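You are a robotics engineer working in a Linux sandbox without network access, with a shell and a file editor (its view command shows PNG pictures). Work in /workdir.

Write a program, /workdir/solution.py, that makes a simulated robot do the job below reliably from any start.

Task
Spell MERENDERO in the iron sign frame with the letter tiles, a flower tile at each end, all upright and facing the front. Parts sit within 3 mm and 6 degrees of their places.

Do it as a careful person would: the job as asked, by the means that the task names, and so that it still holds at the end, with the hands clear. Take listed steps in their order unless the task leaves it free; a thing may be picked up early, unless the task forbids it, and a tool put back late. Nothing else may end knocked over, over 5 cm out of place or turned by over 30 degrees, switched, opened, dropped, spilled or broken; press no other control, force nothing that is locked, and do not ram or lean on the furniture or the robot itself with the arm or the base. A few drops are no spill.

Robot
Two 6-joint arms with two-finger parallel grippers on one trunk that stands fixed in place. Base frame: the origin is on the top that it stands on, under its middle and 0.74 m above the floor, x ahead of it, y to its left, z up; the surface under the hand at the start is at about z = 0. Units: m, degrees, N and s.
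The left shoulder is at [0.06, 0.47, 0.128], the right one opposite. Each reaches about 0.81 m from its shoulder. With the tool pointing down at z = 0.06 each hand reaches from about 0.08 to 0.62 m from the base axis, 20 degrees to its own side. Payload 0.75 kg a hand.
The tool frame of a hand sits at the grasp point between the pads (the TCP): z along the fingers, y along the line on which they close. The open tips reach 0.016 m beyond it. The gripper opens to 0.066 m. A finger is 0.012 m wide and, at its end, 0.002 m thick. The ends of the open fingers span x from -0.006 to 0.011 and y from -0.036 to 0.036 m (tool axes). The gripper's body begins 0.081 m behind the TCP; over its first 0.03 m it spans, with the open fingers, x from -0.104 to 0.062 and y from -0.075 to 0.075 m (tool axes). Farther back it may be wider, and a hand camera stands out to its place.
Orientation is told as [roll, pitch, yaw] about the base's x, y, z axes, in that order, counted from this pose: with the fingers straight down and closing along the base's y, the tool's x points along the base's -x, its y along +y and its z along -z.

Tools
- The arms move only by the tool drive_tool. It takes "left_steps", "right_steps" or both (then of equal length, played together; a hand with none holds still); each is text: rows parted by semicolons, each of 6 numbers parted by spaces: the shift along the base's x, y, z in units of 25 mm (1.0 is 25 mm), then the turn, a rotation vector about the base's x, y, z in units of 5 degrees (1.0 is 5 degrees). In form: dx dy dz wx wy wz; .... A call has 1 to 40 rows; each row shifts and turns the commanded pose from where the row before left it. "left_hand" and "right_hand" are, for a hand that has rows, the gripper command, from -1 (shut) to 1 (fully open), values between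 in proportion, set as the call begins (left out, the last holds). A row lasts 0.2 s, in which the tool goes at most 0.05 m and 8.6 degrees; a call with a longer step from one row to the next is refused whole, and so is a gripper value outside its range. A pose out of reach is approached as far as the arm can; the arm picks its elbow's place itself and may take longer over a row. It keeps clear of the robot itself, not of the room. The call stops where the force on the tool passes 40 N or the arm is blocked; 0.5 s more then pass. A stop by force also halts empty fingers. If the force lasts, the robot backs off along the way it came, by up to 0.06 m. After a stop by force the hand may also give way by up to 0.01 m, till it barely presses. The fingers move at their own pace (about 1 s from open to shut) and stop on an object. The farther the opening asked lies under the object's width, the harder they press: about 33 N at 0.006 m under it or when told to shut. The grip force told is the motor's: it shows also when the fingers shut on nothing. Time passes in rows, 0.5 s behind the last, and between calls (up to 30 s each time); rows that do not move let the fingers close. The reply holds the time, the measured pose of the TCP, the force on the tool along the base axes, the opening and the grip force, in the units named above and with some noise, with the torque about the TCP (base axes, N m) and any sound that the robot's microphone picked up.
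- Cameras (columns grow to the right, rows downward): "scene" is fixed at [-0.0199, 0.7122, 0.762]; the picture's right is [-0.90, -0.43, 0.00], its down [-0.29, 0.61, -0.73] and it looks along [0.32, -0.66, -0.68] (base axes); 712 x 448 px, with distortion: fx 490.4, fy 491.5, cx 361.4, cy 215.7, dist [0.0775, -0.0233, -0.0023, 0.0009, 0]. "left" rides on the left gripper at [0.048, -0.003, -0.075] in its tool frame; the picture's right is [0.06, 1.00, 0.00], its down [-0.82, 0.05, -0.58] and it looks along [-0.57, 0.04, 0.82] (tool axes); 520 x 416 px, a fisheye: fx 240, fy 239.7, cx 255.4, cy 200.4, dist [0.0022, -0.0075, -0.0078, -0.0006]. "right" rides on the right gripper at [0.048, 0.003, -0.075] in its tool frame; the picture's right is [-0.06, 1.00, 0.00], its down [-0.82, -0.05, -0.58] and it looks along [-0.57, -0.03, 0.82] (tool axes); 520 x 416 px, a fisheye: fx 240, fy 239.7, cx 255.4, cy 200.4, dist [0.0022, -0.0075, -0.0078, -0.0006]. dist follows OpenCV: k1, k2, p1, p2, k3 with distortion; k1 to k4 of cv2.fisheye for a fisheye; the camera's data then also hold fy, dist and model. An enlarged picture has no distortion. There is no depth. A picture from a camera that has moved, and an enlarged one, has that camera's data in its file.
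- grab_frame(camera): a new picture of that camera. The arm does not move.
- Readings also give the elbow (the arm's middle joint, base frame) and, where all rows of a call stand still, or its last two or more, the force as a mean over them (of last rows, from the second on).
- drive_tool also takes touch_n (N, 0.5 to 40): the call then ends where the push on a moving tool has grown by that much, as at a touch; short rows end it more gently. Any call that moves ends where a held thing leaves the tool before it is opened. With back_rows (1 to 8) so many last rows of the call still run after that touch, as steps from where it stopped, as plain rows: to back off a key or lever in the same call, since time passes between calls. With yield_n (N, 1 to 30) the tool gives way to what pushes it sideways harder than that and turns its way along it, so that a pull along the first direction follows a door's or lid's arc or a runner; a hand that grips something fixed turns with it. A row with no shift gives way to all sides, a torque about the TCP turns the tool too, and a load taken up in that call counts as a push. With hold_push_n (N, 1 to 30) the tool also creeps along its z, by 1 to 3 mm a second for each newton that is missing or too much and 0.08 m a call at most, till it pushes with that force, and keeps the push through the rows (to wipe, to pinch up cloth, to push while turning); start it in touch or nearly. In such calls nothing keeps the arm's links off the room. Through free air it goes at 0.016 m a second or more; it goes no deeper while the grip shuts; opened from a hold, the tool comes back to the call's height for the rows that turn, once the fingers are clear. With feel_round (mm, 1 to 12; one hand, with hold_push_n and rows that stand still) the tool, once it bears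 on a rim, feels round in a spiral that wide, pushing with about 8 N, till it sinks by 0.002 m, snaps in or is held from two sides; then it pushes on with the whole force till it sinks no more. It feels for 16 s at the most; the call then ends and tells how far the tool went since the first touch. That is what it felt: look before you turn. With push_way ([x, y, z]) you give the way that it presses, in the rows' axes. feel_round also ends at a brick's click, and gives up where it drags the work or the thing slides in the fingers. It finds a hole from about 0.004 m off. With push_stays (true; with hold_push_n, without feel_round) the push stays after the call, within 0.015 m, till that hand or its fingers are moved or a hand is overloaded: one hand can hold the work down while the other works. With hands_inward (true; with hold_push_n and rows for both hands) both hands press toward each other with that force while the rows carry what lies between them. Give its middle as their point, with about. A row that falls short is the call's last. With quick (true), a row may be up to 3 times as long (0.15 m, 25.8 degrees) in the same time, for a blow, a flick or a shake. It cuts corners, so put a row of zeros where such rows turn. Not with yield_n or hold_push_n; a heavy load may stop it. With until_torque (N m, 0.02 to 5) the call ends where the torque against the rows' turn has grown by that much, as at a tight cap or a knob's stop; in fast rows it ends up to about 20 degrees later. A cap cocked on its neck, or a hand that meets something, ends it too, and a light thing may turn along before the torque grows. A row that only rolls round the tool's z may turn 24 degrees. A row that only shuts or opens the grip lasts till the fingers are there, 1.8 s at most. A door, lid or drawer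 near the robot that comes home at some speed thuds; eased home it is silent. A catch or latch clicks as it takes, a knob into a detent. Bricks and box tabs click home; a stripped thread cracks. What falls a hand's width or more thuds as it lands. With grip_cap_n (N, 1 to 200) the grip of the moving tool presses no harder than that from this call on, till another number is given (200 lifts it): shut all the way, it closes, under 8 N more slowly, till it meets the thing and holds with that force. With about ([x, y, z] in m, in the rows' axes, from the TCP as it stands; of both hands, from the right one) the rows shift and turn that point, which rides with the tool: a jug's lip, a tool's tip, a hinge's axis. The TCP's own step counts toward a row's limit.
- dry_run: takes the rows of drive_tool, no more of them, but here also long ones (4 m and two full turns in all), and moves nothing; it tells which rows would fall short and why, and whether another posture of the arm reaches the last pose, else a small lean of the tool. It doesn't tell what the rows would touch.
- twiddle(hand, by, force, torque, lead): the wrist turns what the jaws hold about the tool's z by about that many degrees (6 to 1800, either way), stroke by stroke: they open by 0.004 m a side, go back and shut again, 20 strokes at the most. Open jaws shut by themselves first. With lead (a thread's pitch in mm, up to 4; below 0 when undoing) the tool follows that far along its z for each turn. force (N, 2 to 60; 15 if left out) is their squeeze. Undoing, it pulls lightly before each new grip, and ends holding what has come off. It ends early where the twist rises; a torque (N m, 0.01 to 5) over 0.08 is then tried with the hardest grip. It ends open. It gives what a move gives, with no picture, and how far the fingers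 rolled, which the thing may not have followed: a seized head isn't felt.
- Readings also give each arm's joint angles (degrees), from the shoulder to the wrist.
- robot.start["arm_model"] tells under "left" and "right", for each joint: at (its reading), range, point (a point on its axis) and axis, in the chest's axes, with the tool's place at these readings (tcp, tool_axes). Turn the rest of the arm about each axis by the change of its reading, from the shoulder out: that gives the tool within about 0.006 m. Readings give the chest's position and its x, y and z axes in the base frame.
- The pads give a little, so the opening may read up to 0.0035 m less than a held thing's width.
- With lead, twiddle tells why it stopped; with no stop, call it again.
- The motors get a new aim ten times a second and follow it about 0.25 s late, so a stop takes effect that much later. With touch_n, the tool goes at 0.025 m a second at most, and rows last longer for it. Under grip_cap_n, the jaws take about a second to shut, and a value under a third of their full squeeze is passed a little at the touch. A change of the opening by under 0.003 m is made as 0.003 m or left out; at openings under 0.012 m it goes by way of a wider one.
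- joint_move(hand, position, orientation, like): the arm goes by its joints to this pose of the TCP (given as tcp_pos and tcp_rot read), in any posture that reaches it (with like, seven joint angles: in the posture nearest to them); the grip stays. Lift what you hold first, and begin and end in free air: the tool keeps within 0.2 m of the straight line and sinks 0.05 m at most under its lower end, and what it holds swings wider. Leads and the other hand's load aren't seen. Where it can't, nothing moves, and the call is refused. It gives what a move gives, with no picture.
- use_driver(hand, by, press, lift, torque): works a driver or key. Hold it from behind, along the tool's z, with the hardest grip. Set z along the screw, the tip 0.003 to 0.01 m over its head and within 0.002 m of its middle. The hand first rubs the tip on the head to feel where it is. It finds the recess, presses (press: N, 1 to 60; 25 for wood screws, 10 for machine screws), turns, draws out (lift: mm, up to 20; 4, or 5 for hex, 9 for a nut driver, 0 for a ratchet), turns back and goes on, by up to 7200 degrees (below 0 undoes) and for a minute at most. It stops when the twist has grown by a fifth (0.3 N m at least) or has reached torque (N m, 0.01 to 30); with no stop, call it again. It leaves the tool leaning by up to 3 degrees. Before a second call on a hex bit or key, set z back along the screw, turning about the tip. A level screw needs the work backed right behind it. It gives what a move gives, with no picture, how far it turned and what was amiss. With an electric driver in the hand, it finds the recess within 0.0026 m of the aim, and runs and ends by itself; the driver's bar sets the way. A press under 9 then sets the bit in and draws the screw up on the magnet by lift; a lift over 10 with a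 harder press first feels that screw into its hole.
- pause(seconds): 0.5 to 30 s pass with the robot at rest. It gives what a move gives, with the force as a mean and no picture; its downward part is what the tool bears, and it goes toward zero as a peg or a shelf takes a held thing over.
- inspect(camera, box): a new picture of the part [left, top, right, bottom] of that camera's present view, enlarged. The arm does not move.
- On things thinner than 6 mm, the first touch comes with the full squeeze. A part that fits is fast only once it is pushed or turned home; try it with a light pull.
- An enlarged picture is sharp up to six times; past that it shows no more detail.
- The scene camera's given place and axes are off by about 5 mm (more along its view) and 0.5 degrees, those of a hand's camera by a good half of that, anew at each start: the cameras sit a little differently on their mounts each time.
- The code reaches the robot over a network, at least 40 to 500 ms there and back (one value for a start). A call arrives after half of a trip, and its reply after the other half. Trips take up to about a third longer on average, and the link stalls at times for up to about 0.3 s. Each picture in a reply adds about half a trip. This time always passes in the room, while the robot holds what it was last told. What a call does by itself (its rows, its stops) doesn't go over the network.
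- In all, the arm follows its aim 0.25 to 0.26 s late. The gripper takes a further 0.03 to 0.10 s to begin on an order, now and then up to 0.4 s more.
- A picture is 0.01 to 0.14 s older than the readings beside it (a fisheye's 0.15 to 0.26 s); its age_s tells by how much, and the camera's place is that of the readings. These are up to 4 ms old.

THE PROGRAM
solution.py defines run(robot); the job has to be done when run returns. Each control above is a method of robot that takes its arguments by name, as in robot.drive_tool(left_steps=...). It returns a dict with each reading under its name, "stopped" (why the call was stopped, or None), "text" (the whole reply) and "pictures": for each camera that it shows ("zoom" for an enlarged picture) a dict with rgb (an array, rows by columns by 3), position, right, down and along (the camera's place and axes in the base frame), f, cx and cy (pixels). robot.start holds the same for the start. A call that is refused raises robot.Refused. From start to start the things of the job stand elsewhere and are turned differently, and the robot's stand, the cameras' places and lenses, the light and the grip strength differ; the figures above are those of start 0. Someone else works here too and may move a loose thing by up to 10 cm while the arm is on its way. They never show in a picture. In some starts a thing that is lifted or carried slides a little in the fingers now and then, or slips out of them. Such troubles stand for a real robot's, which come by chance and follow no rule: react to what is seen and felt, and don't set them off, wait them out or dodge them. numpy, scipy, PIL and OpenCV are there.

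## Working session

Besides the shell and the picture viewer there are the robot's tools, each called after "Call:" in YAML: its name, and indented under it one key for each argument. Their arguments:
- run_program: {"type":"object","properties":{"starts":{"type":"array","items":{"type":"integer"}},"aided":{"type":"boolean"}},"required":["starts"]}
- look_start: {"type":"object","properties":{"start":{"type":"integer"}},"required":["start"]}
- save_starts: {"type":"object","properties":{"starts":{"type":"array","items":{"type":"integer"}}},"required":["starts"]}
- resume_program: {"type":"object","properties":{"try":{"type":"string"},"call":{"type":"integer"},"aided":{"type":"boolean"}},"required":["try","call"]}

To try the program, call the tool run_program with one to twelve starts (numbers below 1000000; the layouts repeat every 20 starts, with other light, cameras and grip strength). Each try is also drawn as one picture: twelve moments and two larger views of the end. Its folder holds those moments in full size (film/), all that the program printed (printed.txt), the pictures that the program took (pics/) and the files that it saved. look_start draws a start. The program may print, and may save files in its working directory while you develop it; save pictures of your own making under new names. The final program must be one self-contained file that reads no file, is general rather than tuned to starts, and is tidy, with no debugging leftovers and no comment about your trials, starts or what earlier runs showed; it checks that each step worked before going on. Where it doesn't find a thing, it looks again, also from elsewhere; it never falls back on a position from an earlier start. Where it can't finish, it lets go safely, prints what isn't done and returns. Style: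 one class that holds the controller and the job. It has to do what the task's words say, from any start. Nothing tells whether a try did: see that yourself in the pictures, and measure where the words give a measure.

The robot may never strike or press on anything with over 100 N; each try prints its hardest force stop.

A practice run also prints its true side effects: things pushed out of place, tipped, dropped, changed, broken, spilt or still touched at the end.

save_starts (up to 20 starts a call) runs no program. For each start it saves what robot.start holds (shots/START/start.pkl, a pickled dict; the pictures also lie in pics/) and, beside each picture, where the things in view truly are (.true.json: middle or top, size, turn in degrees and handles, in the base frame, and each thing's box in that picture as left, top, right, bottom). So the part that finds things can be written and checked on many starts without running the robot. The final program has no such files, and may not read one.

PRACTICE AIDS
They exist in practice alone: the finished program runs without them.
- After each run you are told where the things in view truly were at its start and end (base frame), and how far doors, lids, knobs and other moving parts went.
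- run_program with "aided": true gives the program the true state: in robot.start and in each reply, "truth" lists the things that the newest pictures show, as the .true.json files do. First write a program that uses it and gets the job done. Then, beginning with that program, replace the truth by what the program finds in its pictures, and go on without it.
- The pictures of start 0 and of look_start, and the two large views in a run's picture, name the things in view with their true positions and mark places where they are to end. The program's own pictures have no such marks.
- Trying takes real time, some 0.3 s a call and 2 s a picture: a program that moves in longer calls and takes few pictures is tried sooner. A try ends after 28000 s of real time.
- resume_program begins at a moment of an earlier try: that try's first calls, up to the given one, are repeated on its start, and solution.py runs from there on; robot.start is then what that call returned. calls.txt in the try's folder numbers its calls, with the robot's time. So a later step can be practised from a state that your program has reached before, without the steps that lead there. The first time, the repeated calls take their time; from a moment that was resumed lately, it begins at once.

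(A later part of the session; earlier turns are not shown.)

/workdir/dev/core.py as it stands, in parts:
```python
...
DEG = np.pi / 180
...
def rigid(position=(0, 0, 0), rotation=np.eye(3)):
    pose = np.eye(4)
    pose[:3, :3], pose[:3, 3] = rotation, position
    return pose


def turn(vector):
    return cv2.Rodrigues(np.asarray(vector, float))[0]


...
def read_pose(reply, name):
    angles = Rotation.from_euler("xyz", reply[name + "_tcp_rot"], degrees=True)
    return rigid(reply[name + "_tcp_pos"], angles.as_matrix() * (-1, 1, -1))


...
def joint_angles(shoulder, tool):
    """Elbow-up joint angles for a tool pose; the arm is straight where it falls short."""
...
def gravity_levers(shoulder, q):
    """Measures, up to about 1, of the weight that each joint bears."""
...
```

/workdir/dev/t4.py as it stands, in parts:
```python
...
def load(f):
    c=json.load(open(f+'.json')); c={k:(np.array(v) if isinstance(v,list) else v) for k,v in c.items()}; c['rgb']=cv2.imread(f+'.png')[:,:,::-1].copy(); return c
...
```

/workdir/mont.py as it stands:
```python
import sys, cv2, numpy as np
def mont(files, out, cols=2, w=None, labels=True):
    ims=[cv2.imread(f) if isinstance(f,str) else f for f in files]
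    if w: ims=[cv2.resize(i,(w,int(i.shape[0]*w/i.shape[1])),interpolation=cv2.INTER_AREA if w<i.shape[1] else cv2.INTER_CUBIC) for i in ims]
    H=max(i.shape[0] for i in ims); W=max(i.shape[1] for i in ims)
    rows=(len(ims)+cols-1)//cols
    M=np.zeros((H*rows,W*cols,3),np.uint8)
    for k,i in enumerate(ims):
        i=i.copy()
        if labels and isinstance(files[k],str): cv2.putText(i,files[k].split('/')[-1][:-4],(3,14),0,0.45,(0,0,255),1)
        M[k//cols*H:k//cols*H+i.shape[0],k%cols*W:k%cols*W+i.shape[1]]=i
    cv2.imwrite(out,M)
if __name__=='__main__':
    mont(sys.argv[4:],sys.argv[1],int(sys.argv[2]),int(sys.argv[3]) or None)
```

```bash
cd /workdir; sed -n 850,1240p dev/core.py; cat dev/dbg.py
```

```text
    def joints_for(self, arm, pose):
        """The joint readings at which the tool truly has this pose."""
        keep = wobble_kept(joint_angles(arm.shoulder, pose) - joint_angles(arm.shoulder, self.pose(arm.tool)))
        q = joint_angles(arm.shoulder, pose @ inverse(nudge(keep * self.state[arm.tool.at])))
        q -= self.state[arm.offsets]
        return q - self.state[arm.sag] * gravity_levers(arm.shoulder, q)

    def within_reach(self, arm, pose, reach=REACH):
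        """The pose, drawn toward the shoulder as far as need be."""
        wrist = carry(pose, (0, 0, -HAND)) - arm.shoulder
        share = min(1, np.sqrt(max(reach ** 2 - wrist[2] ** 2, 0)) / np.hypot(*wrist[:2]))
        return rigid(wrist * (1, 1, 0) * (share - 1)) @ pose

    def strain(self, arm, pose):
        """How near a pose takes the arm to its limits; infinite beyond them."""
        span = np.linalg.norm(carry(pose, (0, 0, -HAND)) - arm.shoulder)
        if span > REACH - 6 * MM:
            return np.inf
        q = joint_angles(arm.shoulder, pose)
        room = np.minimum(q - JOINT_RANGE[0], JOINT_RANGE[1] - q).min()
        if room < 2 * DEG:
            return np.inf
        return (max(0, span - 0.54) / 0.04) ** 2 + max(0, 1 - room / (20 * DEG)) ** 2 + 0.3 * q[3] ** 2 + 0.05 * abs(q[5])

    def follow(self, arm, path, opening=None, free=True):
        """Drives an arm through joint readings, aiming past each by the friction of its joints."""
        aim, q, moved, rows = arm.aim, arm.q, np.zeros(6, bool), []
        for goal in path:
            goal = np.clip(goal, JOINT_RANGE[0] - DEG, JOINT_RANGE[1] + DEG)
            moving = np.abs(goal - q) > 0.04 * DEG
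            arm.heading = np.where(moving, np.sign(goal - q), arm.heading)
            lag = (arm.lag * lag_terms(gravity_levers(arm.shoulder, goal), arm.heading)).sum(1)
            next_aim = np.where(moving, goal + lag, aim)
            rows += rows_between(arm.shoulder, aim, next_aim)
            aim, q, moved = next_aim, np.where(moving, goal, q), moved | moving
        before = arm.q
        self.drive(arm, rows, opening)
        arm.aim = aim
        if free:
            self.learn_friction(arm, moved, arm.q - before)

    def drive(self, arm, rows, opening=None):
        hand = {} if opening is None else {arm.name + "_hand": float(np.clip(2 * opening / FULL_OPENING - 1, -1, 1))}
        for first in range(0, len(rows), 40):
            text = "; ".join(" ".join(f"{value:.4f}" for value in row) for row in rows[first:first + 40])
            reply = self.robot.drive_tool(**{arm.name + "_steps": text}, **hand)
            self.take_readings(reply)
            if reply["stopped"] or any("as far as" in key for key in reply):
                arm.aim, arm.heading, arm.in_step = arm.q, np.zeros(6), False
                raise Setback(f"the {arm.name} arm was stopped: {reply['stopped'] or 'out of reach'}")

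    def learn_friction(self, arm, moved, change):
        drift = 1 - wobble_kept(change) ** 2
        arm.lag_doubt += np.diag(np.square([0.1, 0, 0.08, 0])) * DEG ** 2 * (drift + 0.05)
        for joint, terms in enumerate(lag_terms(arm.levers, arm.heading)):
            if moved[joint]:
                doubt = arm.lag_doubt[joint]
                gain = doubt @ terms / (terms @ doubt @ terms + (0.05 * DEG) ** 2)
                arm.lag[joint] += gain * (arm.aim[joint] - arm.q[joint] - terms @ arm.lag[joint])
                doubt -= np.outer(gain, terms @ doubt)

    def grip(self, arm, opening):
        self.drive(arm, [np.zeros(6)], opening)

    def straight(self, arm, pose, speed=0.1, **options):
        """Moves the tool along a line."""
        way = eased([self.pose(arm.tool), pose], speed)
        self.follow(arm, [self.joints_for(arm, self.within_reach(arm, step)) for step in way], **options)

    def settle(self, arm, pose, point, tolerance):
        """Corrects the tool's pose till a point that rides on it is where it should be."""
        for _ in range(4):
            present = self.pose(arm.tool)
            if (np.linalg.norm((carry(present, point) - carry(pose, point)) * (1, 1, 0.6)) < tolerance
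                    and np.linalg.norm(turn_vector(present[:3, :3].T @ pose[:3, :3])) < 1.2 * DEG):
                return
            self.straight(arm, pose)

    def cruising(self, arm, pose):
        """The pose, lifted till the hand and its load pass over everything."""
        points = hand_points(arm.width)[0]
        if arm.held:
            points = np.vstack([points, carry(arm.held.base, SKINS["tile"])])
        return self.within_reach(arm, raised(pose, max(0, CRUISE - carry(pose, points)[:, 2].min())))

    def travel(self, arm, pose, opening=None):
        """Takes the hand up, over everything and down to a pose, with the other arm out of the way."""
        for other in self.arms:
            if other is not arm and not other.parked:
                self.park(other)
        self.fly(arm, pose, opening)

    def fly(self, arm, pose, opening=None):
        arm.parked = False
        if not arm.in_step:
            self.get_in_step(arm)
        present = self.pose(arm.tool)
        first, last = (joint_angles(arm.shoulder, self.cruising(arm, end)) for end in (present, pose))
        shares = np.linspace(0, 1, 2 + int(np.abs(last - first).max() / (8 * DEG)))
        over = [self.cruising(arm, tool_pose(arm.shoulder, first + share * (last - first))) for share in shares]
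        way = eased([present, *over, pose], 0.2)
        self.follow(arm, [self.joints_for(arm, self.within_reach(arm, step)) for step in way], opening)

    def get_in_step(self, arm):
        """Gives the arm an absolute aim, so that the rows start from a known command."""
        above = self.cruising(arm, self.pose(arm.tool))
        if above[2, 3] > self.pose(arm.tool)[2, 3] + 2 * MM:
            self.straight(arm, above, free=False)
        aim = arm.q
        pose = tool_pose(arm.shoulder, aim)
        angles = Rotation.from_matrix(pose[:3, :3] * (-1, 1, -1)).as_euler("xyz", degrees=True)
        self.take_readings(self.robot.joint_move(hand=arm.name, position=pose[:3, 3].tolist(),
                                                 orientation=angles.tolist()))
        arm.aim, arm.in_step = aim, True

    def park(self, arm):
        self.fly(arm, rigid((0.3, 0.53 * arm.side, 0.26), about(1, np.pi)))
        arm.parked = True

    def boxes(self, without=None):
        """Everything that stands still, as boxes."""
        parts = [(thing.kind, self.pose(thing)) for thing in self.things() if thing is not without]
        poses, halves = [], []
        for kind, pose in parts + self.robot_parts([]) + [("table", np.eye(4))]:
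            bounds = FRAME_BOXES if kind == "frame" else SHAPES[kind].bounds
            poses += [pose @ rigid(corners.mean(0)) for corners in bounds]
            halves += list(np.ptp(bounds, axis=1) / 2)
        return np.array(poses), np.array(halves)

    def viewpoints(self, point, normal, asides=(33, 10)):
        """Arms and tool poses from which a face at this point is seen well, the best first."""
        boxes, (points, _), found = self.boxes(), hand_points(FULL_OPENING), []
        bearing = np.arctan2(normal[1], normal[0])
        for arm in self.arms:
            for swing in np.array([0, -20, 20, -40, 40, -65, 65, -100, 100, -140, 140, 180]) * DEG:
                for height in np.array([45, 55, 65, 80]) * DEG:
                    for aside in np.array(asides) * DEG:
                        sight = about(2, bearing + swing) @ about(1, -height - np.pi / 2)
                        rotation = sight @ about(1, -aside) @ about(2, np.pi)
                        pose = rigid(point - 0.27 * sight[:, 2] - rotation @ arm.eye.base[:3, 3], rotation)
                        squareness = -sight[:, 2] @ normal
                        merit = squareness - 0.08 * self.strain(arm, pose) - 0.03 * arm.parked
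                        if squareness > 0.2 and merit > 0 and gaps(boxes, carry(pose, points)).min() > 0.03:
                            found.append((merit, arm, pose))
        return [(arm, pose) for _, arm, pose in sorted(found, key=lambda entry: -entry[0])]

    # ------------------------------------------------------------ finding the things

    def overview(self, attempt=0):
        """Views of the table from the scene camera and from both hands, held high."""
        views = []
        ahead, aside, yaw = [(0.25, 0.25, 20), (0.35, 0.22, 0), (0.2, 0.42, 60), (0.38, 0.4, 30)][attempt % 4]
        for arm in self.arms:
            rotation = about(2, -arm.side * yaw * DEG) @ about(1, 173 * DEG)
            self.fly(arm, rigid((ahead, aside * arm.side, 0.36), rotation), FULL_OPENING)
        for arm in self.arms:
            views.append(self.take_picture(arm))
            result = self.fit(views[-1], arm.fingers)
            if result.total > 0.7:
                self.state, self.covariance = result.state, result.covariance
        return views + [self.take_picture(None)]

    def agreement(self, views, group):
        """How many edge points of some things the views confirm, less those that they deny."""
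        results = [self.fit(view, group) for view in views]
        return sum((result.found - 0.5) @ result.counts for result in results)

    def best_turn(self, views, thing, angle):
        """Turns a thing by the angle if that suits the views better; gives the margin."""
        group = [thing] + [tile for tile in self.tiles if tile.parent is thing]
        pose = self.pose(thing)
        straight = self.agreement(views, group)
        self.attach(thing, None, pose @ nudge((0, 0, 0, 0, 0, angle)))
        turned = self.agreement(views, group)
        if straight >= turned:
            self.attach(thing, None, pose)
        return abs(straight - turned)

    def spot_frame(self, views):
        """The frame's rough pose, but for a half turn; None if no view shows it."""
        found = []
        for view in views:
            table, base, rack, _, dark, _ = self.from_above(view, FRAME_SIZE[2])
            found.append(best_block(base + 0.6 * dark - table - 0.5 * rack, 0.2 * table - base, FRAME_SIZE))
        score, pose = max(found, key=lambda entry: entry[0])
        print('frame', score)
        return pose if score > 0.5 else None

    def spot_racks(self, views):
        found, poses = [], []
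        for view in views:
            table, base, rack, white, _, _ = self.from_above(view, RACK_SIZE[2])
            inside = rack + 0.3 * white - table - base
            for _ in range(2):
                found.append(best_block(inside, 0.2 * table - rack - 0.2 * white, RACK_SIZE))
                inside[np.linalg.norm(TABLE_GRID - found[-1][1][:3, 3], axis=-1) < 0.11] = -1
        for score, pose in sorted(found, key=lambda entry: -entry[0]):
            if score > 0.5 and all(np.linalg.norm(pose[:3, 3] - other[:3, 3]) > 0.13 for other in poses):
                poses.append(pose)
                print('rack', score)
        return poses[:2]

    def find_racks(self, views):
        """Finds both racks, and supposes a tile at every place of them."""
        poses = self.spot_racks(views)
        self.racks = [self.new_thing("rack", None, pose, ON_TABLE) for pose in poses]
        self.tiles = [self.new_thing("tile", rack, rigid(place), IN_RACK, letter=None, scores=None)
                      for rack in self.racks for place in RACK_PLACES]
        for rack in self.racks:
            print('turn', self.best_turn(views, rack, np.pi / 2))
        confirmed = np.zeros(len(poses), bool)
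        for view in sorted(views, key=lambda view: -self.agreement([view], self.things())):
            self.observe(view)
            print('',sum(10**k*bool(t.seen) for k,t in enumerate((self.racks))))
            confirmed |= [bool(rack.seen) for rack in self.racks]
        return confirmed.sum() == 2

    def find_frame(self, views):
        """Spots the frame, then goes close to tell its open front from its back."""
        pose = self.spot_frame(views)
        if pose is None:
            return False
        if self.frame is None:
            self.frame = self.new_thing("frame", None, pose, ON_TABLE)
        self.attach(self.frame, None, pose)
        self.loosen(self.frame, ON_TABLE, 0.0)
        middle = carry(pose, (0, 0, 0.05))
        options = [self.viewpoints(middle, pose[:3, :3] @ (0, 0.45 * side, 0.89), [8])[:12:4] for side in (1, -1)]
        for arm, viewpoint in [option for pair in zip_longest(*options) for option in pair if option]:
            self.travel(arm, viewpoint, FULL_OPENING)
            views = [self.take_picture(arm), self.take_picture(arm, middle + [(-0.06, -0.06, 0), (0.06, 0.06, 0)])]
            margin = self.best_turn(views, self.frame, np.pi)
            print('margin', margin)
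            if margin > 30 and self.observe(views[0]) and self.frame.seen:
                self.observe(views[1])
                return True
        return False

    # ------------------------------------------------------------ planning

    def holds(self, pose, boxes, lift, ajar=False, by_edges=True):
        """Cost of each arm and grasp that can hold a tile at this pose and lift it so far."""
        costs = {}
        for number, grasp in enumerate(GRASPS):
            tool = pose @ grasp.tool
            if tool[2, 2] < -0.45 and (by_edges or grasp.by_faces):
                strains = [max(self.strain(arm, tool), self.strain(arm, raised(tool, lift))) for arm in self.arms]
                if min(strains) < np.inf:
                    points, room = hand_points(grasp.width + AJAR if ajar else grasp.opening)
                    if (gaps(boxes, carry(tool, points)) > room + 0.5 * MM).all():
                        costs.update({(side, number): grasp.cost + strain
                                      for side, strain in enumerate(strains) if strain < np.inf})
        return costs

    def slot_holds(self, slot, boxes):
        """For each arm and grasp that can set a tile in a slot: the cost, and how high it lets go."""
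        found = {}
        for lift in np.array([1, 9, 17, 24]) * MM:
            pose = self.pose(self.frame) @ seat(slot, lift)
            for key, cost in self.holds(pose, boxes, HOVER - lift, ajar=True).items():
                found.setdefault(key, Record(cost=cost + lift / 0.01, slot=slot, lift=lift))
        return found

    def free_spots(self, boxes):
        """A few places on the table that are clear and that both arms reach."""
        cells = TABLE_GRID[::3, ::3].reshape(-1, 3)
        span = np.max([np.linalg.norm((cells - arm.shoulder)[:, :2], axis=1) for arm in self.arms], axis=0)
        room = gaps([part[:-1] for part in boxes], cells + (0, 0, 0.01))
        merit = np.minimum(room, 0.09) - 0.6 * np.maximum(span - 0.52, 0) - 0.02 * span - (room < 0.04) - (cells[:, 0] < 0.1)
        spots = []
        for _ in range(3):
            spots.append(cells[merit.argmax()])
            merit[np.linalg.norm(cells - spots[-1], axis=1) < 0.1] = -np.inf
        return spots

    def plan(self, tile, slot):
        """The arm, the grasp and the goal for a tile's next move: its slot, or a rest on the way there."""
        boxes = self.boxes(without=tile)
        here, goals = self.holds(self.pose(tile), boxes, 0.03), self.slot_holds(slot, boxes)
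        rests = []
        for tips in ([0], [np.pi / 2, -np.pi / 2], [], []):
            if not goals or not here or set(here) & set(goals):
                break
            for rank, spot in enumerate(self.free_spots(boxes)):
                for tip in tips:
                    for yaw in np.arange(0, 360, 30) * DEG:
                        pose = rigid(spot + (0, 0, TILE[1 if tip else 2] / 2), about(2, yaw) @ about(0, tip))
                        rests.append((pose, rank / 2, self.holds(pose, boxes, 0.03)))
            onward = {key: goal.cost for key, goal in goals.items()}
            for pose, penalty, costs in rests:
                after = min([costs[key] + onward[key] for key in costs if key in onward], default=np.inf)
                for key, cost in costs.items():
                    total = cost + after + penalty + 10
                    if total < (goals[key].cost if key in goals else np.inf):
                        goals[key] = Record(cost=total, slot=None, pose=pose)
        if not set(here) & set(goals):
            raise Setback("no way is found to bring a tile to its slot")
        side, number = min(set(here) & set(goals), key=lambda key: here[key] + goals[key].cost)
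        return self.arms[side], GRASPS[number], goals[side, number]

    # ------------------------------------------------------------ handling tiles

    def pick(self, arm, tile, grasp):
        self.travel(arm, raised(self.pose(tile) @ grasp.tool, 0.045), grasp.opening)
        self.look(arm)
        if not tile.seen:
            raise Setback("a tile is not where it was")
        self.straight(arm, self.pose(tile) @ grasp.tool)
        self.look(arm)
        self.settle(arm, self.pose(tile) @ grasp.tool, PINCH, MM)
        self.grip(arm, 0)
        if abs(arm.width - grasp.width + MM) > 3.5 * MM:
            raise Setback("the fingers missed a tile")
        held = inverse(self.pose(arm.tool)) @ self.pose(tile)
        closing = grasp.tool[:3, 1]
        held[:3, :3] = turn(np.cross(held[:3, :3] @ closing, (0, 1, 0))) @ held[:3, :3]
        held[1, 3] = 0
        self.attach(tile, arm.tool, self.pose(arm.tool) @ held)
        squeezed = np.abs(closing)
        self.loosen(tile, spread(0.5, 0.8), np.r_[1 - squeezed, squeezed])
        arm.held, arm.grasp = tile, grasp
        self.straight(arm, raised(self.pose(arm.tool), 0.025), free=False)

    def carrying(self, arm, pose):
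        """The tool's pose that puts the held tile at this pose."""
        return pose @ inverse(self.pose(arm.held)) @ self.pose(arm.tool)

    def check_load(self, arm):
        """Looks at the held tile, which may have slid in the fingers."""
        squeezed = np.abs(arm.grasp.tool[:3, 1])
        self.loosen(arm.held, spread(1 - 0.8 * squeezed, 0.3 + 1.5 * squeezed))
        view = self.look(arm)
        print('load', arm.held.seen, arm.width)
        return view

    def let_go(self, arm, parent, pose, deviations, opening):
        tile = arm.held
        self.grip(arm, opening)
        arm.held = None
        self.attach(tile, parent, pose)
        self.loosen(tile, deviations, 0.0)
        self.straight(arm, raised(self.pose(arm.tool), 0.05))

    def put_down(self, arm, pose):
        """Rests the held tile on the table."""
        tile = arm.held
        self.travel(arm, self.carrying(arm, raised(pose, 0.03)))
        self.check_load(arm)
        self.straight(arm, self.carrying(arm, raised(pose, 0.008)))
        self.settle(arm, self.carrying(arm, raised(pose, 0.008)), PINCH, 2 * MM)
        self.straight(arm, self.carrying(arm, raised(pose, -2.5 * MM)), 0.03, free=False)
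        print('down', (self.pose(tile)[:3, 3] - pose[:3, 3]) / MM)
        pose = rigid(np.r_[self.pose(tile)[:2, 3], pose[2, 3]], pose[:3, :3])
        level = np.abs(pose[2, :3])
        self.let_go(arm, None, pose, spread(1.5 - 1.4 * level, 0.2 + 1.5 * level), arm.grasp.opening)
        self.look(arm)

    def insert(self, arm, slot, release):
        """Lowers the held tile into a slot and lets it go."""
        tile = arm.held

        def goal(lift, forward=0.0):
            return self.carrying(arm, self.pose(self.frame) @ rigid((0, -forward, 0)) @ seat(slot, lift))

        def offset():
            return carry(inverse(self.pose(self.frame) @ seat(slot)) @ self.pose(tile), FOOT) - FOOT

        self.travel(arm, goal(0.09, LEAD_IN))
        self.loosen(self.frame, spread((1, 1, 0), (0, 0, 0.2)))
        self.check_load(arm)
        self.straight(arm, goal(HOVER, LEAD_IN))
        for _ in range(3):
            self.look(arm, carry(self.pose(tile), [(x, y, z) for x in (-0.03, 0.03) for y in (-0.03, 0.03) for z in (-0.09, 0.03)]))
            print('hover', offset() / MM, tile.seen, self.frame.seen)
            before = offset()
            self.settle(arm, goal(HOVER, LEAD_IN), carry(inverse(self.pose(arm.tool)) @ self.pose(tile), FOOT), 0.7 * MM)
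            if np.linalg.norm(offset() - before) < 1.5 * MM:
                break
        print('go', offset() / MM)
        self.straight(arm, goal(0.032, LEAD_IN / 2), 0.03, free=False)
        print('in', offset() / MM)
        if offset()[2] > 0.038:
            raise Setback("blocked")
        self.straight(arm, goal(release), 0.04, free=False)
        print('seat', offset() / MM)
        self.let_go(arm, self.frame, self.pose(self.frame) @ seat(slot), IN_SLOT, arm.grasp.width + AJAR)
        self.look(arm)
        print('seated', tile.seen)
import sys; sys.path[:0]=['/workdir/dev','/workdir']
import pickle,time
from core import *
from mont import mont
np.set_printoptions(linewidth=200,suppress=True,precision=2)
def draw(view,res,scale=2,gain=1.3,txt=''):
    im=(255*(view.picture['rgb'][:,:,::-1]/255.)**(1/gain)).astype(np.uint8)
    im=cv2.resize(im,None,fx=scale,fy=scale,interpolation=cv2.INTER_CUBIC)
    for r in (res if isinstance(res,list) else [res]):
      if hasattr(r,'edges'):
        e=r.edges
        for p,g,a,b in zip(e.pixels,r.good,*e.looks.T):
            x,y=((p+0.5)*scale-0.5).round().astype(int); im[y:y+2,x:x+2]=((0,255,0) if a!=b else (255,255,0)) if g else ((0,0,255) if a!=b else (255,0,255))
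    cv2.putText(im,txt,(5,22),0,0.7,(0,255,255),2)
    return im
def terr(A,B):
    D=inverse(B)@A; return np.r_[D[:3,3]/MM,turn_vector(D[:3,:3])/DEG]
```

```bash
cd /workdir; cp dev/core.py dev/core_bak1.py; cat runs/008_start7/printed.txt | head -100; ls runs/008_start7; cat runs/008_start7/calls.txt | cut -c1-170 | tail -30
```

```text
rack 0.9685817114665883
rack 0.9533983183720343
turn 124.5
turn 130.0
 11
 1
 11
frame 0.8509293373705994
margin 53.000000000000014
True True
[ 1.01 -0.2   0.06  0.02 -0.01  0.31]
[True, True, True, True, True, True]
[True, True, True, True, True, False]
left [2] 0.12224757907391007 2 20
load True 0.0066
hover [ 0.62 -1.43 51.95] True True
go [ 0.62 -1.43 51.95]
in [ 0.13 -0.11 31.76]
seat [-0.46 -0.19  3.65]
seated True
left [2] 0.12075912676589895 3 38
load True 0.0066
hover [-0.99 -3.08 51.87] True True
hover [ 0.78 -0.14 52.75] True True
go [ 0.2  -1.22 51.98]
in [-1.59  0.27 29.94]
seat [-1.06 -0.45  3.53]
seated True
left [6] 3.8956770508474774 8 61
load True 0.0066
hover [ 0.41 -3.95 52.4 ] True True
hover [-0.8  -1.73 53.57] True True
hover [-0.44 -2.44 51.97] True True
go [ 0.54 -1.39 51.44]
in [ 4.66 -0.53 45.48]
Traceback (most recent call last):
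  File "solution.py", line 24, in run
    else: S.insert(arm,slot,goal.lift)
          ~~~~~~~~^^^^^^^^^^^^^^^^^^^^
  File "/workdir/dev/core.py", line 1232, in insert
    raise Setback("blocked")
core.Setback: blocked
calls.txt
faces.pkl
film
film.png
log.pkl
ov000.jpg
ov001.jpg
ov002.jpg
ov003.jpg
ov004.jpg
ov005.jpg
ov006.jpg
ov007.jpg
ov008.jpg
ov009.jpg
ov010.jpg
ov011.jpg
ov012.jpg
ov013.jpg
ov014.jpg
ov015.jpg
ov016.jpg
ov017.jpg
ov018.jpg
ov019.jpg
ov020.jpg
ov021.jpg
ov022.jpg
ov023.jpg
ov024.jpg
ov025.jpg
pics
printed.txt
snap000.pkl
snap001.pkl
snap002.pkl
snap003.pkl
snap004.pkl
snap005.pkl
snap006.pkl
snap007.pkl
snap008.pkl
snap009.pkl
snap010.pkl
snap011.pkl
snap012.pkl
snap013.pkl
snap014.pkl
snap015.pkl
snap016.pkl
snap017.pkl
snap018.pkl
snap019.pkl
snap020.pkl
snap021.pkl
snap022.pkl
snap023.pkl
snap024.pkl
snap025.pkl
solution.py
55 79.0 s drive_tool
56 80.8 s drive_tool
57 82.6 s drive_tool
58 84.6 s drive_tool
59 86.1 s drive_tool
60 86.4 s grab_frame
61 90.0 s drive_tool
62 90.2 s grab_frame
63 92.0 s drive_tool
64 92.2 s grab_frame
65 94.0 s drive_tool
66 95.4 s drive_tool
67 99.6 s drive_tool
68 99.8 s grab_frame
69 101.4 s drive_tool
70 101.6 s inspect
71 103.0 s drive_tool
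72 104.4 s drive_tool
73 105.5 s drive_tool
74 106.6 s drive_tool
75 106.8 s inspect
76 108.4 s drive_tool
77 109.5 s drive_tool
78 110.6 s drive_tool
79 111.8 s drive_tool
80 112.0 s inspect
81 113.4 s drive_tool
82 114.5 s drive_tool
83 115.8 s drive_tool
84 117.5 s drive_tool
```

View /workdir/runs/008_start7/film.png

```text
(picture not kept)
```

```bash
cd /workdir; cat > dev/t12.py <<'E'
from dbg import *
L=pickle.load(open('../runs/008_start7/log.pkl','rb'))
sh=np.array([.06,.47,.128])
for i in range(66,85):
    n,k,r=L[i]
    if 'left_tcp_pos' in r:
        print(i,n,len(k.get('left_steps','').split(';')),np.array(r['left_tcp_pos'])*1000,r['left_tcp_rot'],r['left_contact_force'],joint_angles(sh,read_pose(r,'left'))/DEG)
    if 'truth' in r and n!='drive_tool':
        T=r['truth']; f=[t for t in T if 'frame' in t['name']]
        print(i,n,[ (t['centre'],t.get('yaw'),t.get('tilt')) for t in T if 'tile' in t['name'] and t['centre'][2]>.05], f and (f[0]['centre'],f[0]['yaw']))
print(L[84][2]['text'])
print(L[80][2]['truth'][0])
E
cd dev; python3 t12.py; cd ..; python3 mont.py pics/a.png 3 600 runs/008_start7/ov0{20,21,22,23,24,25}.jpg
```

```text
66 drive_tool 3 [254.8 237.   90.8] [1.2, -52.2, -89.6] [0.5, 0.1, -10.1] [-21.66 -11.08 148.45 -75.87  48.32 124.73]
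67 drive_tool 17 [ 294.8 -190.   179.2] [-0.2, -55.3, -79.4] [0.9, -2.1, 4.8] [-67.62  40.5   54.21 -18.86  31.99  22.94]
68 grab_frame [([0.3, -0.197, 0.147], -81.0, 1), ([0.264, 0.042, 0.066], -80.0, 0), ([0.271, 0.002, 0.066], -80.0, 0)] ([0.285, -0.077, 0.036], -80.0)
69 drive_tool 3 [ 297.6 -189.6  146.3] [0.2, -55.3, -79.3] [0.8, -3.0, 5.3] [-67.5   41.71  58.35 -21.42  26.8   26.08]
70 inspect [([0.303, -0.197, 0.114], -80.0, 0), ([0.264, 0.042, 0.066], -80.0, 0), ([0.271, 0.002, 0.066], -80.0, 0)] ([0.285, -0.077, 0.036], -80.0)
71 drive_tool 2 [ 300.5 -188.2  145.9] [0.1, -55.2, -78.8] [6.3, -15.7, -4.1] [-67.28  41.66  58.46 -21.11  26.78  25.65]
72 drive_tool 2 [ 300.9 -188.3  147.1] [0.2, -55.6, -78.7] [11.6, -23.2, -2.3] [-67.29  41.5   58.75 -21.2   26.22  25.69]
73 drive_tool 2 [ 300.8 -188.8  145.3] [0.2, -55.6, -78.7] [-2.0, 6.6, 2.6] [-67.32  41.69  58.76 -21.29  26.03  25.78]
74 drive_tool 2 [ 299.5 -188.2  147.3] [0.2, -55.4, -79.0] [6.8, -16.5, -4.4] [-67.34  41.44  58.7  -21.34  26.59  25.94]
75 inspect [([0.305, -0.196, 0.115], -80.0, 0), ([0.264, 0.042, 0.066], -80.0, 0), ([0.271, 0.002, 0.066], -80.0, 0)] ([0.285, -0.077, 0.036], -80.0)
76 drive_tool 2 [ 299.3 -188.1  143.3] [0.0, -54.9, -78.8] [-9.2, 19.1, -1.3] [-67.37  41.77  58.6  -21.06  26.83  25.59]
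77 drive_tool 2 [ 301.3 -188.2  144.1] [0.3, -54.9, -78.7] [-5.1, 13.1, 0.5] [-67.31  41.88  58.24 -20.21  26.92  24.77]
78 drive_tool 2 [ 301.6 -188.7  146.4] [0.7, -55.4, -78.8] [5.3, -12.2, -4.6] [-67.4   41.69  58.42 -19.88  26.31  24.48]
79 drive_tool 2 [ 299.1 -189.2  145.4] [0.3, -55.3, -79.2] [-7.7, 16.7, -1.8] [-67.4   41.77  58.42 -21.31  26.64  25.99]
80 inspect [([0.304, -0.197, 0.113], -80.0, 0), ([0.264, 0.042, 0.066], -80.0, 0), ([0.271, 0.002, 0.066], -80.0, 0)] ([0.285, -0.077, 0.036], -80.0)
81 drive_tool 2 [ 298.7 -189.4  145.2] [-0.1, -55.3, -78.8] [-7.5, 15.9, -0.5] [-67.43  41.8   58.4  -21.42  26.65  25.86]
82 drive_tool 2 [ 299.6 -189.9  144.2] [-0.3, -54.9, -78.5] [-8.6, 18.8, -1.7] [-67.39  42.19  57.67 -20.76  27.33  25.06]
83 drive_tool 2 [ 300.4 -189.9  144.9] [0.1, -55.3, -78.9] [11.3, -24.5, -1.8] [-67.32  42.07  57.96 -21.24  26.8   25.78]
84 drive_tool 5 [ 301.6 -191.8  138.7] [0.1, -56.8, -78.5] [3.1, -6.2, 10.6] [-67.34  42.36  59.48 -23.56  23.63  27.94]
clock: 117.5
left_tcp_pos: [0.3016, -0.1918, 0.1387]
left_tcp_rot: [0.1, -56.8, -78.5]
left_contact_force: [3.1, -6.2, 10.6]
left_torque: [0.26, 0.09, -0.13]
left_gripper_width: 0.0066
left_grasp_force: 32.2
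left_joint angles: [67.3, 42.3, 0.0, 59.5, 23.6, 23.6, -28.1]
left_elbow: [0.1551, 0.243, 0.31]
right_tcp_pos: [0.2982, -0.5278, 0.2586]
right_tcp_rot: [1.4, 0.0, -1.6]
right_contact_force: [-0.1, 1.2, -0.1]
right_torque: [0.0, -0.02, 0.02]
right_gripper_width: 0.0661
right_grasp_force: 0.1
right_joint angles: [-14.8, -21.1, 0.0, 105.6, 1.4, 95.8, -13.1]
right_elbow: [0.0091, -0.4569, 0.4289]
left joints allow a turn about the tool's z of: [140.0, -200.0]
chest position: [0.0001, 0.0001, 0.1281]
chest axes: [[1.0, 0.0, 0.0001], [0.0, 1.0, -0.0001], [-0.0001, 0.0001, 1.0]]
{'name': 'iron sign frame', 'centre': [0.285, -0.077, 0.036], 'size': [0.468, 0.08, 0.072], 'yaw': -80.0, 'tilt': 0, 'foot_top_z': [0.0, 0.072]}
```

View /workdir/pics/a.png

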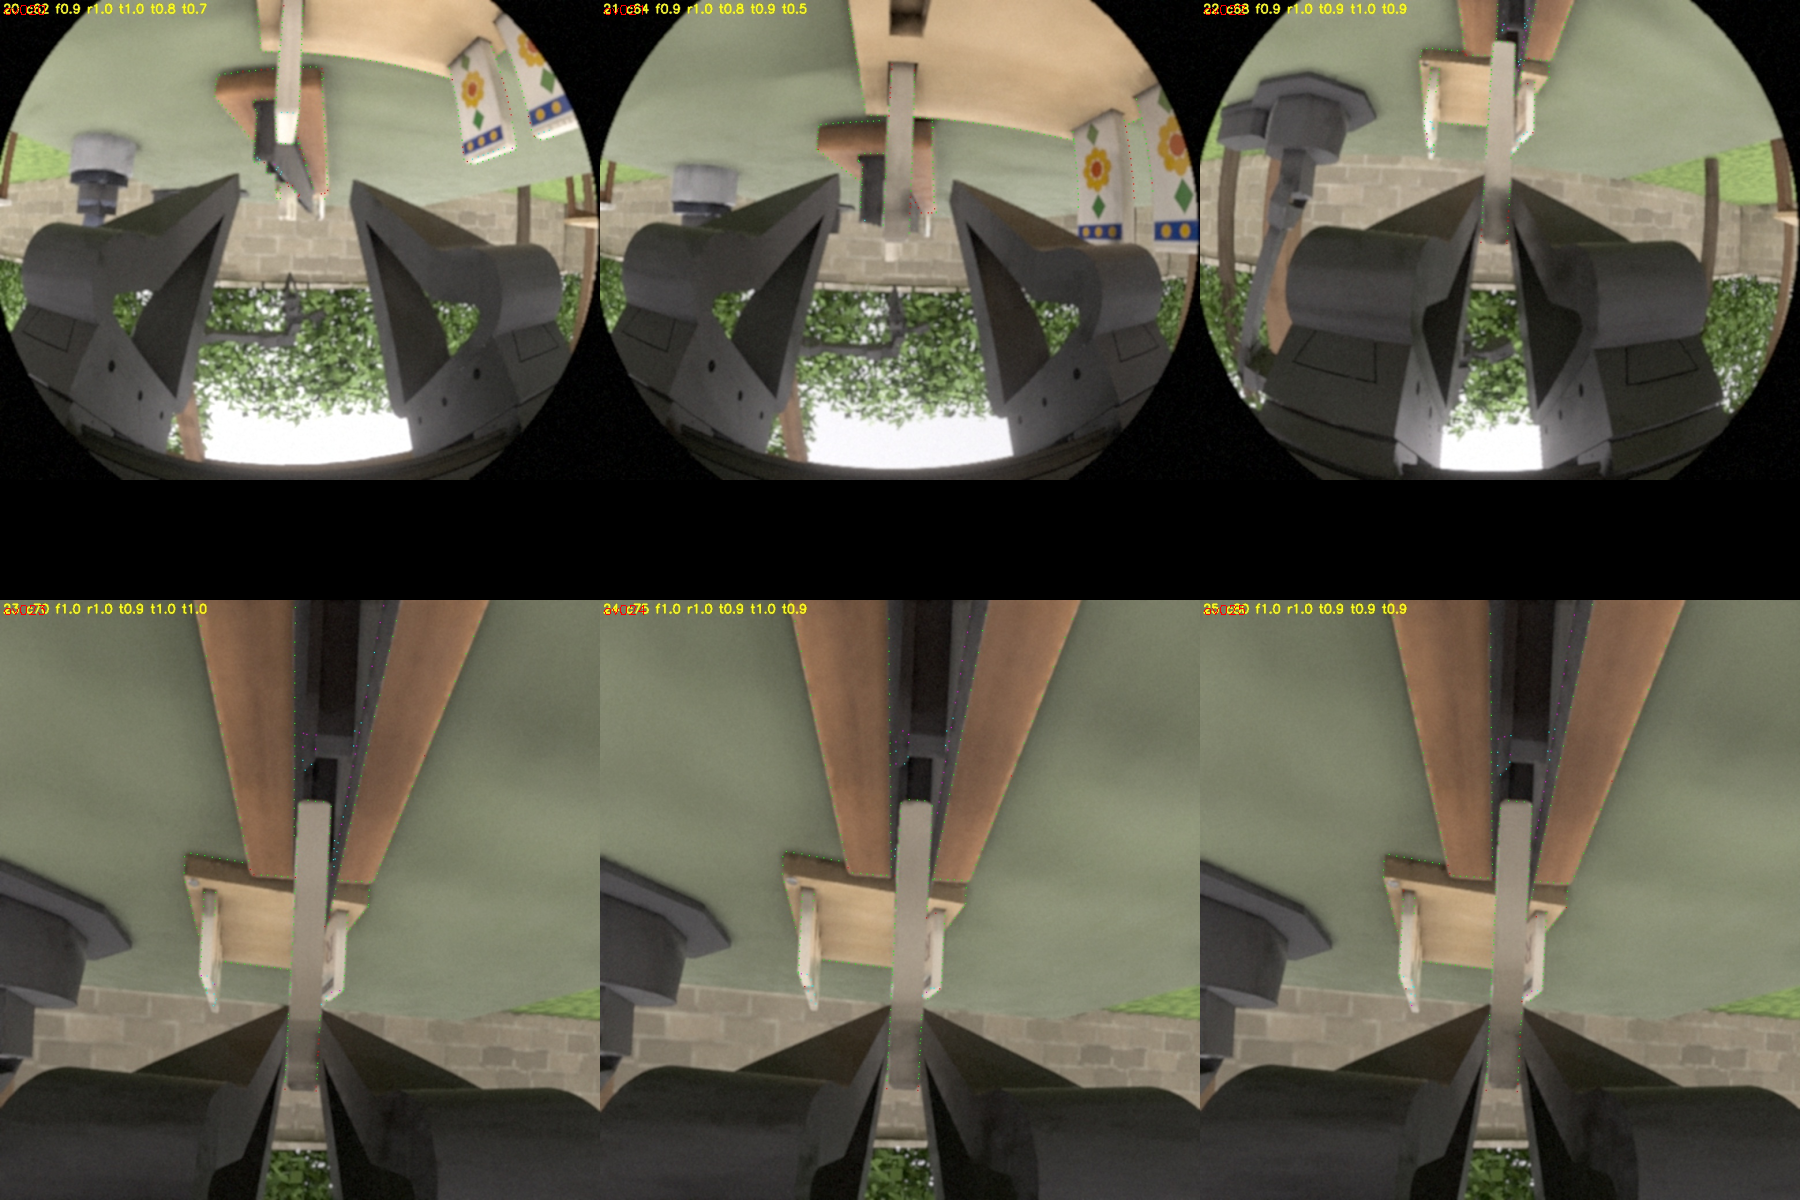

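```bash
cd /workdir; cat > dev/lag.py <<'E'
from dbg import *
import sys
def track(path,name):
    L=pickle.load(open(path,'rb')); side=1 if name=='left' else -1
    sh=np.array([.06,.47*side,.128]); C=None; out=[]; prev=None
    for i,(n,k,r) in enumerate(L):
        if name+'_tcp_pos' not in r: continue
        q=joint_angles(sh,read_pose(r,name))
        if n=='joint_move' and k['hand']==name:
            C=read_pose({name+'_tcp_pos':k['position'],name+'_tcp_rot':k['orientation']},name)
        elif n=='drive_tool' and name+'_steps' in k and C is not None:
            aims=[joint_angles(sh,C)]
            for row in k[name+'_steps'].split(';'):
                v=np.array(row.split(),float); C=rigid(C[:3,3]+v[:3]*.025,turn(v[3:]*5*DEG)@C[:3,:3]); aims.append(joint_angles(sh,C))
            out.append((i,np.array(aims),prev,q,gravity_levers(sh,q),r))
            if r['stopped']: C=None
        prev=q
    return out
if __name__=='__main__':
  for i,aims,prev,q,lev,r in track(sys.argv[1],sys.argv[2]):
    print('%3d %2d'%(i,len(aims)-1),' | '.join('%6.2f %6.2f %5.2f'%(a,b,c) for a,b,c in zip((aims[-1]-aims[0])/DEG,(q-prev)/DEG,(aims[-1]-q)/DEG)),lev[1:5])
E
cd dev; python3 lag.py ../runs/008_start7/log.pkl left
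```

```text
  2  6  -0.84  -0.61 -0.19 | -24.27 -23.27 -1.15 |   0.61   0.97 -0.60 |   4.15   3.91  0.19 |  15.84  16.00  0.01 |  20.79  20.69  0.14 [ 0.4   0.81 -0.14  0.24]
  8  9  66.21  65.55  0.46 |  -9.45  -9.67 -0.83 |  28.81  28.49 -0.18 |  -3.64  -3.24 -0.32 | -14.63 -14.49 -0.15 |  43.21  42.76  0.54 [0.3  0.87 0.03 0.19]
 13  9 -83.22 -82.42 -0.41 |  -6.32  -6.68 -0.39 |  21.76  21.57 -0.16 |  12.04  11.42  0.30 | -19.88 -19.46 -0.48 | -85.66 -84.77 -0.52 [ 0.2   0.85 -0.35  0.14]
 16  9  82.75  82.62 -0.28 |   7.94   7.51  0.04 | -22.83 -22.21 -0.78 | -11.81 -11.40 -0.10 |  19.73  19.36 -0.11 |  85.43  85.07 -0.16 [0.31 0.87 0.03 0.19]
 21 14 -44.03 -43.92 -0.35 |  -1.18  -1.18 -0.02 |  28.64  28.06  0.04 |  -9.53  -9.54 -0.10 | -32.47 -32.36 -0.41 |  50.17  50.03  0.02 [0.27 0.81 0.26 0.18]
 23  4   0.34  -0.02  0.01 |   4.27   4.45 -0.20 |   6.27   5.99  0.32 |  -1.13  -1.11 -0.12 | -10.48 -10.30 -0.59 |   2.38   2.09  0.30 [0.29 0.74 0.24 0.17]
 25  2   0.03  -0.10  0.14 |  -0.71  -0.05 -0.85 |   0.25   0.48  0.09 |   0.64   0.41  0.12 |  -0.19  -0.46 -0.33 |  -0.86  -0.68  0.13 [0.29 0.74 0.23 0.17]
 26  2   0.12   0.04  0.22 |  -0.24  -0.08 -1.01 |  -0.96  -0.20 -0.67 |  -0.42  -0.23 -0.08 |   0.45   0.18 -0.06 |   0.72   0.73  0.12 [0.29 0.74 0.24 0.17]
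 27  1   0.00   0.03  0.19 |   0.00  -0.10 -0.91 |   0.00  -0.09 -0.58 |   0.00   0.08 -0.16 |   0.00   0.10 -0.16 |   0.00  -0.04  0.16 [0.29 0.75 0.24 0.17]
 28  3  -0.00   0.01  0.18 |  -2.81  -2.79 -0.93 |  -3.18  -2.91 -0.86 |   0.95   0.57  0.22 |   5.89   5.76 -0.03 |  -1.30  -0.77 -0.36 [0.27 0.79 0.25 0.18]
 29 12 -35.04 -34.89  0.03 |  37.18  36.34 -0.09 | -59.24 -59.92 -0.17 |   7.22   7.54 -0.10 |  18.47  18.77 -0.33 | -49.34 -49.90  0.19 [0.82 0.9  0.07 0.36]
 31  3   0.36   0.21  0.18 |   1.63   1.56 -0.02 |   5.08   5.30 -0.39 |  -0.10  -0.04 -0.16 |  -5.73  -6.16  0.11 |   1.12   1.10  0.21 [0.83 0.89 0.07 0.34]
 33  5   0.18   0.23  0.13 |   0.90   0.95 -0.07 |   2.53   2.47 -0.33 |  -0.18  -0.17 -0.17 |  -3.21  -3.17  0.07 |  -0.28   0.09 -0.16 [0.84 0.88 0.07 0.34]
 34  5   0.10   0.10  0.13 |   1.63   1.44  0.13 |   3.63   3.34 -0.04 |  -0.15  -0.27 -0.04 |  -5.23  -4.62 -0.54 |   0.47   0.35 -0.04 [0.84 0.86 0.07 0.34]
 35  1   0.00   0.03  0.10 |   0.00  -0.02  0.15 |   0.00   0.00 -0.04 |   0.00  -0.09  0.05 |   0.00   0.04 -0.58 |   0.00  -0.03 -0.01 [0.84 0.86 0.07 0.34]
 36  4  -0.00  -0.00  0.10 |  -3.86  -1.97 -1.74 |  -7.21  -6.10 -1.15 |   0.01   0.06  0.01 |   9.30   8.40  0.32 |  -0.35   0.01 -0.37 [0.83 0.88 0.08 0.33]
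 38  9  24.44  24.21  0.33 | -32.38 -34.19  0.07 |  47.81  46.39  0.28 |  -6.07  -5.81 -0.25 | -11.33 -10.32 -0.69 |  37.34  36.64  0.33 [0.35 0.82 0.23 0.23]
 40  4   0.09   0.28  0.14 |   4.62   4.70 -0.01 |   6.02   6.14  0.16 |  -1.08  -1.20 -0.13 | -10.55 -10.63 -0.61 |   1.88   2.06  0.15 [0.37 0.75 0.21 0.22]
 42  2  -0.42  -0.06 -0.22 |  -1.36  -0.37 -1.00 |  -0.00   0.23 -0.07 |   0.36  -0.02  0.25 |  -0.16  -0.48 -0.29 |  -0.91  -0.47 -0.29 [0.37 0.75 0.21 0.23]
 43  1   0.00  -0.08 -0.14 |   0.00  -0.01 -0.99 |   0.00  -0.00 -0.07 |   0.00   0.14  0.11 |   0.00   0.05 -0.34 |   0.00  -0.27 -0.02 [0.37 0.75 0.21 0.23]
 44  3   0.00  -0.00 -0.13 |  -2.72  -2.95 -0.75 |  -3.81  -2.76 -1.12 |   0.77   0.52  0.36 |   6.08   5.63  0.11 |  -1.36  -0.70 -0.68 [0.35 0.79 0.22 0.24]
 45 12 -25.90 -26.18  0.14 |  38.24  39.02 -1.53 | -66.56 -67.46 -0.22 |   6.65   6.99  0.02 |  24.97  25.19 -0.11 | -39.13 -40.15  0.34 [0.91 0.9  0.06 0.36]
 47  3   0.32   0.11  0.36 |   2.40   0.84  0.04 |   5.89   6.22 -0.54 |   0.07   0.01  0.09 |  -6.06  -6.36  0.19 |   0.59   0.78  0.15 [0.92 0.89 0.06 0.35]
 49  2   0.04   0.07  0.33 |   0.22   0.71 -0.45 |  -1.03  -0.91 -0.66 |   0.17   0.25  0.01 |   0.23   0.68 -0.25 |  -1.07  -0.68 -0.23 [0.93 0.89 0.06 0.35]
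 50  2  -0.00   0.03  0.30 |  -1.63   0.01 -2.08 |   0.73  -0.11  0.18 |  -0.23  -0.09 -0.13 |  -0.23   0.12 -0.60 |   0.47  -0.04  0.28 [0.93 0.89 0.06 0.35]
 51  2   0.00   0.12  0.18 |  -0.40  -0.26 -2.23 |   0.42   0.34  0.26 |  -0.00  -0.07 -0.07 |  -0.47  -0.69 -0.39 |   0.09   0.13  0.25 [0.93 0.9  0.06 0.35]
 52  2  -0.20   0.02 -0.04 |  -0.14  -0.17 -2.19 |   0.17   0.16  0.27 |   0.15  -0.03  0.11 |   0.00  -0.08 -0.31 |  -0.00   0.02  0.23 [0.92 0.9  0.06 0.36]
 54  2  -0.18  -0.01 -0.20 |  -0.14  -0.30 -2.02 |   0.34   0.64 -0.03 |   0.17   0.02  0.26 |  -0.27  -0.43 -0.14 |  -0.65  -0.21 -0.21 [0.92 0.9  0.06 0.36]
 55  2  -0.11  -0.26 -0.05 |   1.87  -0.03 -0.13 |  -0.86   0.05 -0.94 |   0.09   0.34  0.01 |   0.17  -0.09  0.12 |   0.00  -0.26  0.05 [0.92 0.9  0.05 0.36]
 56  5   0.53   0.30  0.18 |   0.70   0.63 -0.07 |   3.63   3.17 -0.49 |  -0.36  -0.24 -0.11 |  -3.46  -3.46  0.13 |   0.73   0.55  0.23 [0.92 0.89 0.06 0.35]
 57  5  -0.31  -0.02 -0.11 |   1.32   1.00  0.26 |   3.86   3.52 -0.15 |  -0.13  -0.24 -0.00 |  -5.15  -4.69 -0.34 |   0.30   0.36  0.17 [0.93 0.87 0.06 0.36]
 58  1   0.00   0.03 -0.15 |   0.00   0.02  0.24 |   0.00  -0.04 -0.11 |   0.00  -0.09  0.08 |   0.00   0.15 -0.48 |   0.00   0.07  0.10 [0.93 0.87 0.06 0.35]
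 59  4   0.00  -0.04 -0.11 |  -4.03  -1.40 -2.39 |  -7.69  -7.39 -0.41 |   0.06   0.07  0.07 |   9.20   8.79 -0.08 |  -0.64  -0.18 -0.35 [0.92 0.9  0.06 0.35]
 61 11  45.08  45.04 -0.06 | -37.39 -39.86  0.08 |  77.29  76.78  0.10 | -70.98 -70.32 -0.59 | -24.07 -24.07 -0.07 | 105.46 104.71  0.39 [ 0.3   0.68  0.59 -0.4 ]
 63  4  -0.68  -0.50 -0.24 |   9.22   9.14  0.16 |   3.19   3.17  0.12 |  -9.73  -9.51 -0.80 |  -2.08  -2.00 -0.14 |  15.27  15.07  0.59 [ 0.36  0.54  0.47 -0.6 ]
 65  1   0.00  -0.08 -0.15 |   0.00   0.25 -0.09 |   0.00   0.05  0.06 |   0.00  -0.45 -0.35 |   0.00  -0.04 -0.11 |   0.00   0.54  0.05 [ 0.36  0.54  0.46 -0.6 ]
 66  3  -0.00  -0.36  0.21 |  -6.81  -6.12 -0.77 |  -2.12  -1.20 -0.86 |   6.18   5.87 -0.05 |   1.19   0.56  0.52 |  -9.38  -9.30 -0.04 [ 0.32  0.63  0.54 -0.48]
 67 17 -46.18 -45.96 -0.02 |  52.03  51.58 -0.31 | -93.99 -94.24 -0.61 |  57.14  57.00  0.10 | -16.71 -16.33  0.14 | -101.94 -101.79 -0.19 [1.12 0.98 0.18 0.82]
 69  3   0.30   0.12  0.16 |   1.07   1.21 -0.46 |   4.56   4.14 -0.19 |  -2.49  -2.56  0.17 |  -5.52  -5.19 -0.20 |   3.05   3.14 -0.28 [1.12 0.97 0.18 0.8 ]
 71  2   0.14   0.22  0.08 |  -2.23  -0.04 -2.65 |   0.25   0.10 -0.05 |   0.15   0.31  0.01 |  -0.37  -0.02 -0.54 |  -0.47  -0.42 -0.33 [1.12 0.97 0.17 0.8 ]
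 72  2  -0.17  -0.01 -0.07 |  -0.05  -0.17 -2.53 |   0.13   0.29 -0.22 |  -0.01  -0.09  0.09 |  -0.24  -0.56 -0.22 |   0.21   0.03 -0.15 [1.12 0.97 0.17 0.81]
 73  2  -0.05  -0.03 -0.09 |   2.23   0.19 -0.49 |  -0.43   0.01 -0.65 |  -0.04  -0.09  0.14 |   0.30  -0.19  0.28 |   0.02   0.10 -0.22 [1.12 0.97 0.17 0.8 ]
 74  2   0.00  -0.02 -0.06 |  -2.13  -0.24 -2.39 |  -0.04  -0.06 -0.64 |   0.00  -0.05  0.19 |   0.33   0.56  0.05 |  -0.00   0.15 -0.38 [1.12 0.97 0.17 0.8 ]
 76  2  -0.05  -0.02 -0.09 |   2.27   0.32 -0.44 |  -0.41  -0.09 -0.95 |   0.34   0.29  0.24 |   0.14   0.24 -0.05 |  -0.54  -0.34 -0.58 [1.12 0.97 0.17 0.8 ]
 77  2   0.00   0.05 -0.15 |  -0.00   0.12 -0.56 |  -0.16  -0.37 -0.75 |   0.17   0.85 -0.44 |  -0.40   0.09 -0.55 |  -0.18  -0.83  0.07 [1.12 0.97 0.17 0.81]
 78  2  -0.00  -0.09 -0.06 |  -1.97  -0.19 -2.33 |   0.60   0.18 -0.33 |  -0.13   0.33 -0.90 |  -0.17  -0.61 -0.11 |   0.37  -0.29  0.73 [1.12 0.97 0.16 0.81]
 79  2  -0.00  -0.00 -0.06 |   1.95   0.08 -0.46 |  -0.58  -0.01 -0.90 |  -0.75  -1.43 -0.22 |   0.54   0.33  0.10 |   0.68   1.52 -0.10 [1.12 0.97 0.17 0.8 ]
 81  2  -0.00  -0.02 -0.04 |   0.17   0.03 -0.32 |  -0.30  -0.02 -1.18 |   0.51  -0.12  0.41 |   0.12   0.01  0.21 |  -0.71  -0.13 -0.68 [1.12 0.97 0.17 0.8 ]
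 82  2   0.20   0.03  0.13 |   0.07   0.39 -0.64 |  -0.17  -0.74 -0.61 |   0.44   0.66  0.19 |   0.07   0.68 -0.40 |  -0.37  -0.80 -0.25 [1.12 0.97 0.17 0.8 ]
 83  2  -0.00   0.07  0.06 |  -2.01  -0.11 -2.54 |   0.75   0.29 -0.16 |  -0.58  -0.47  0.08 |  -0.47  -0.54 -0.33 |   0.67   0.72 -0.29 [1.12 0.97 0.17 0.8 ]
 84  5   0.11  -0.02  0.19 |   2.86   0.29  0.03 |   2.15   1.52  0.47 |  -2.21  -2.32  0.20 |  -2.77  -3.17  0.06 |   2.50   2.16  0.05 [1.12 0.97 0.17 0.8 ]
```

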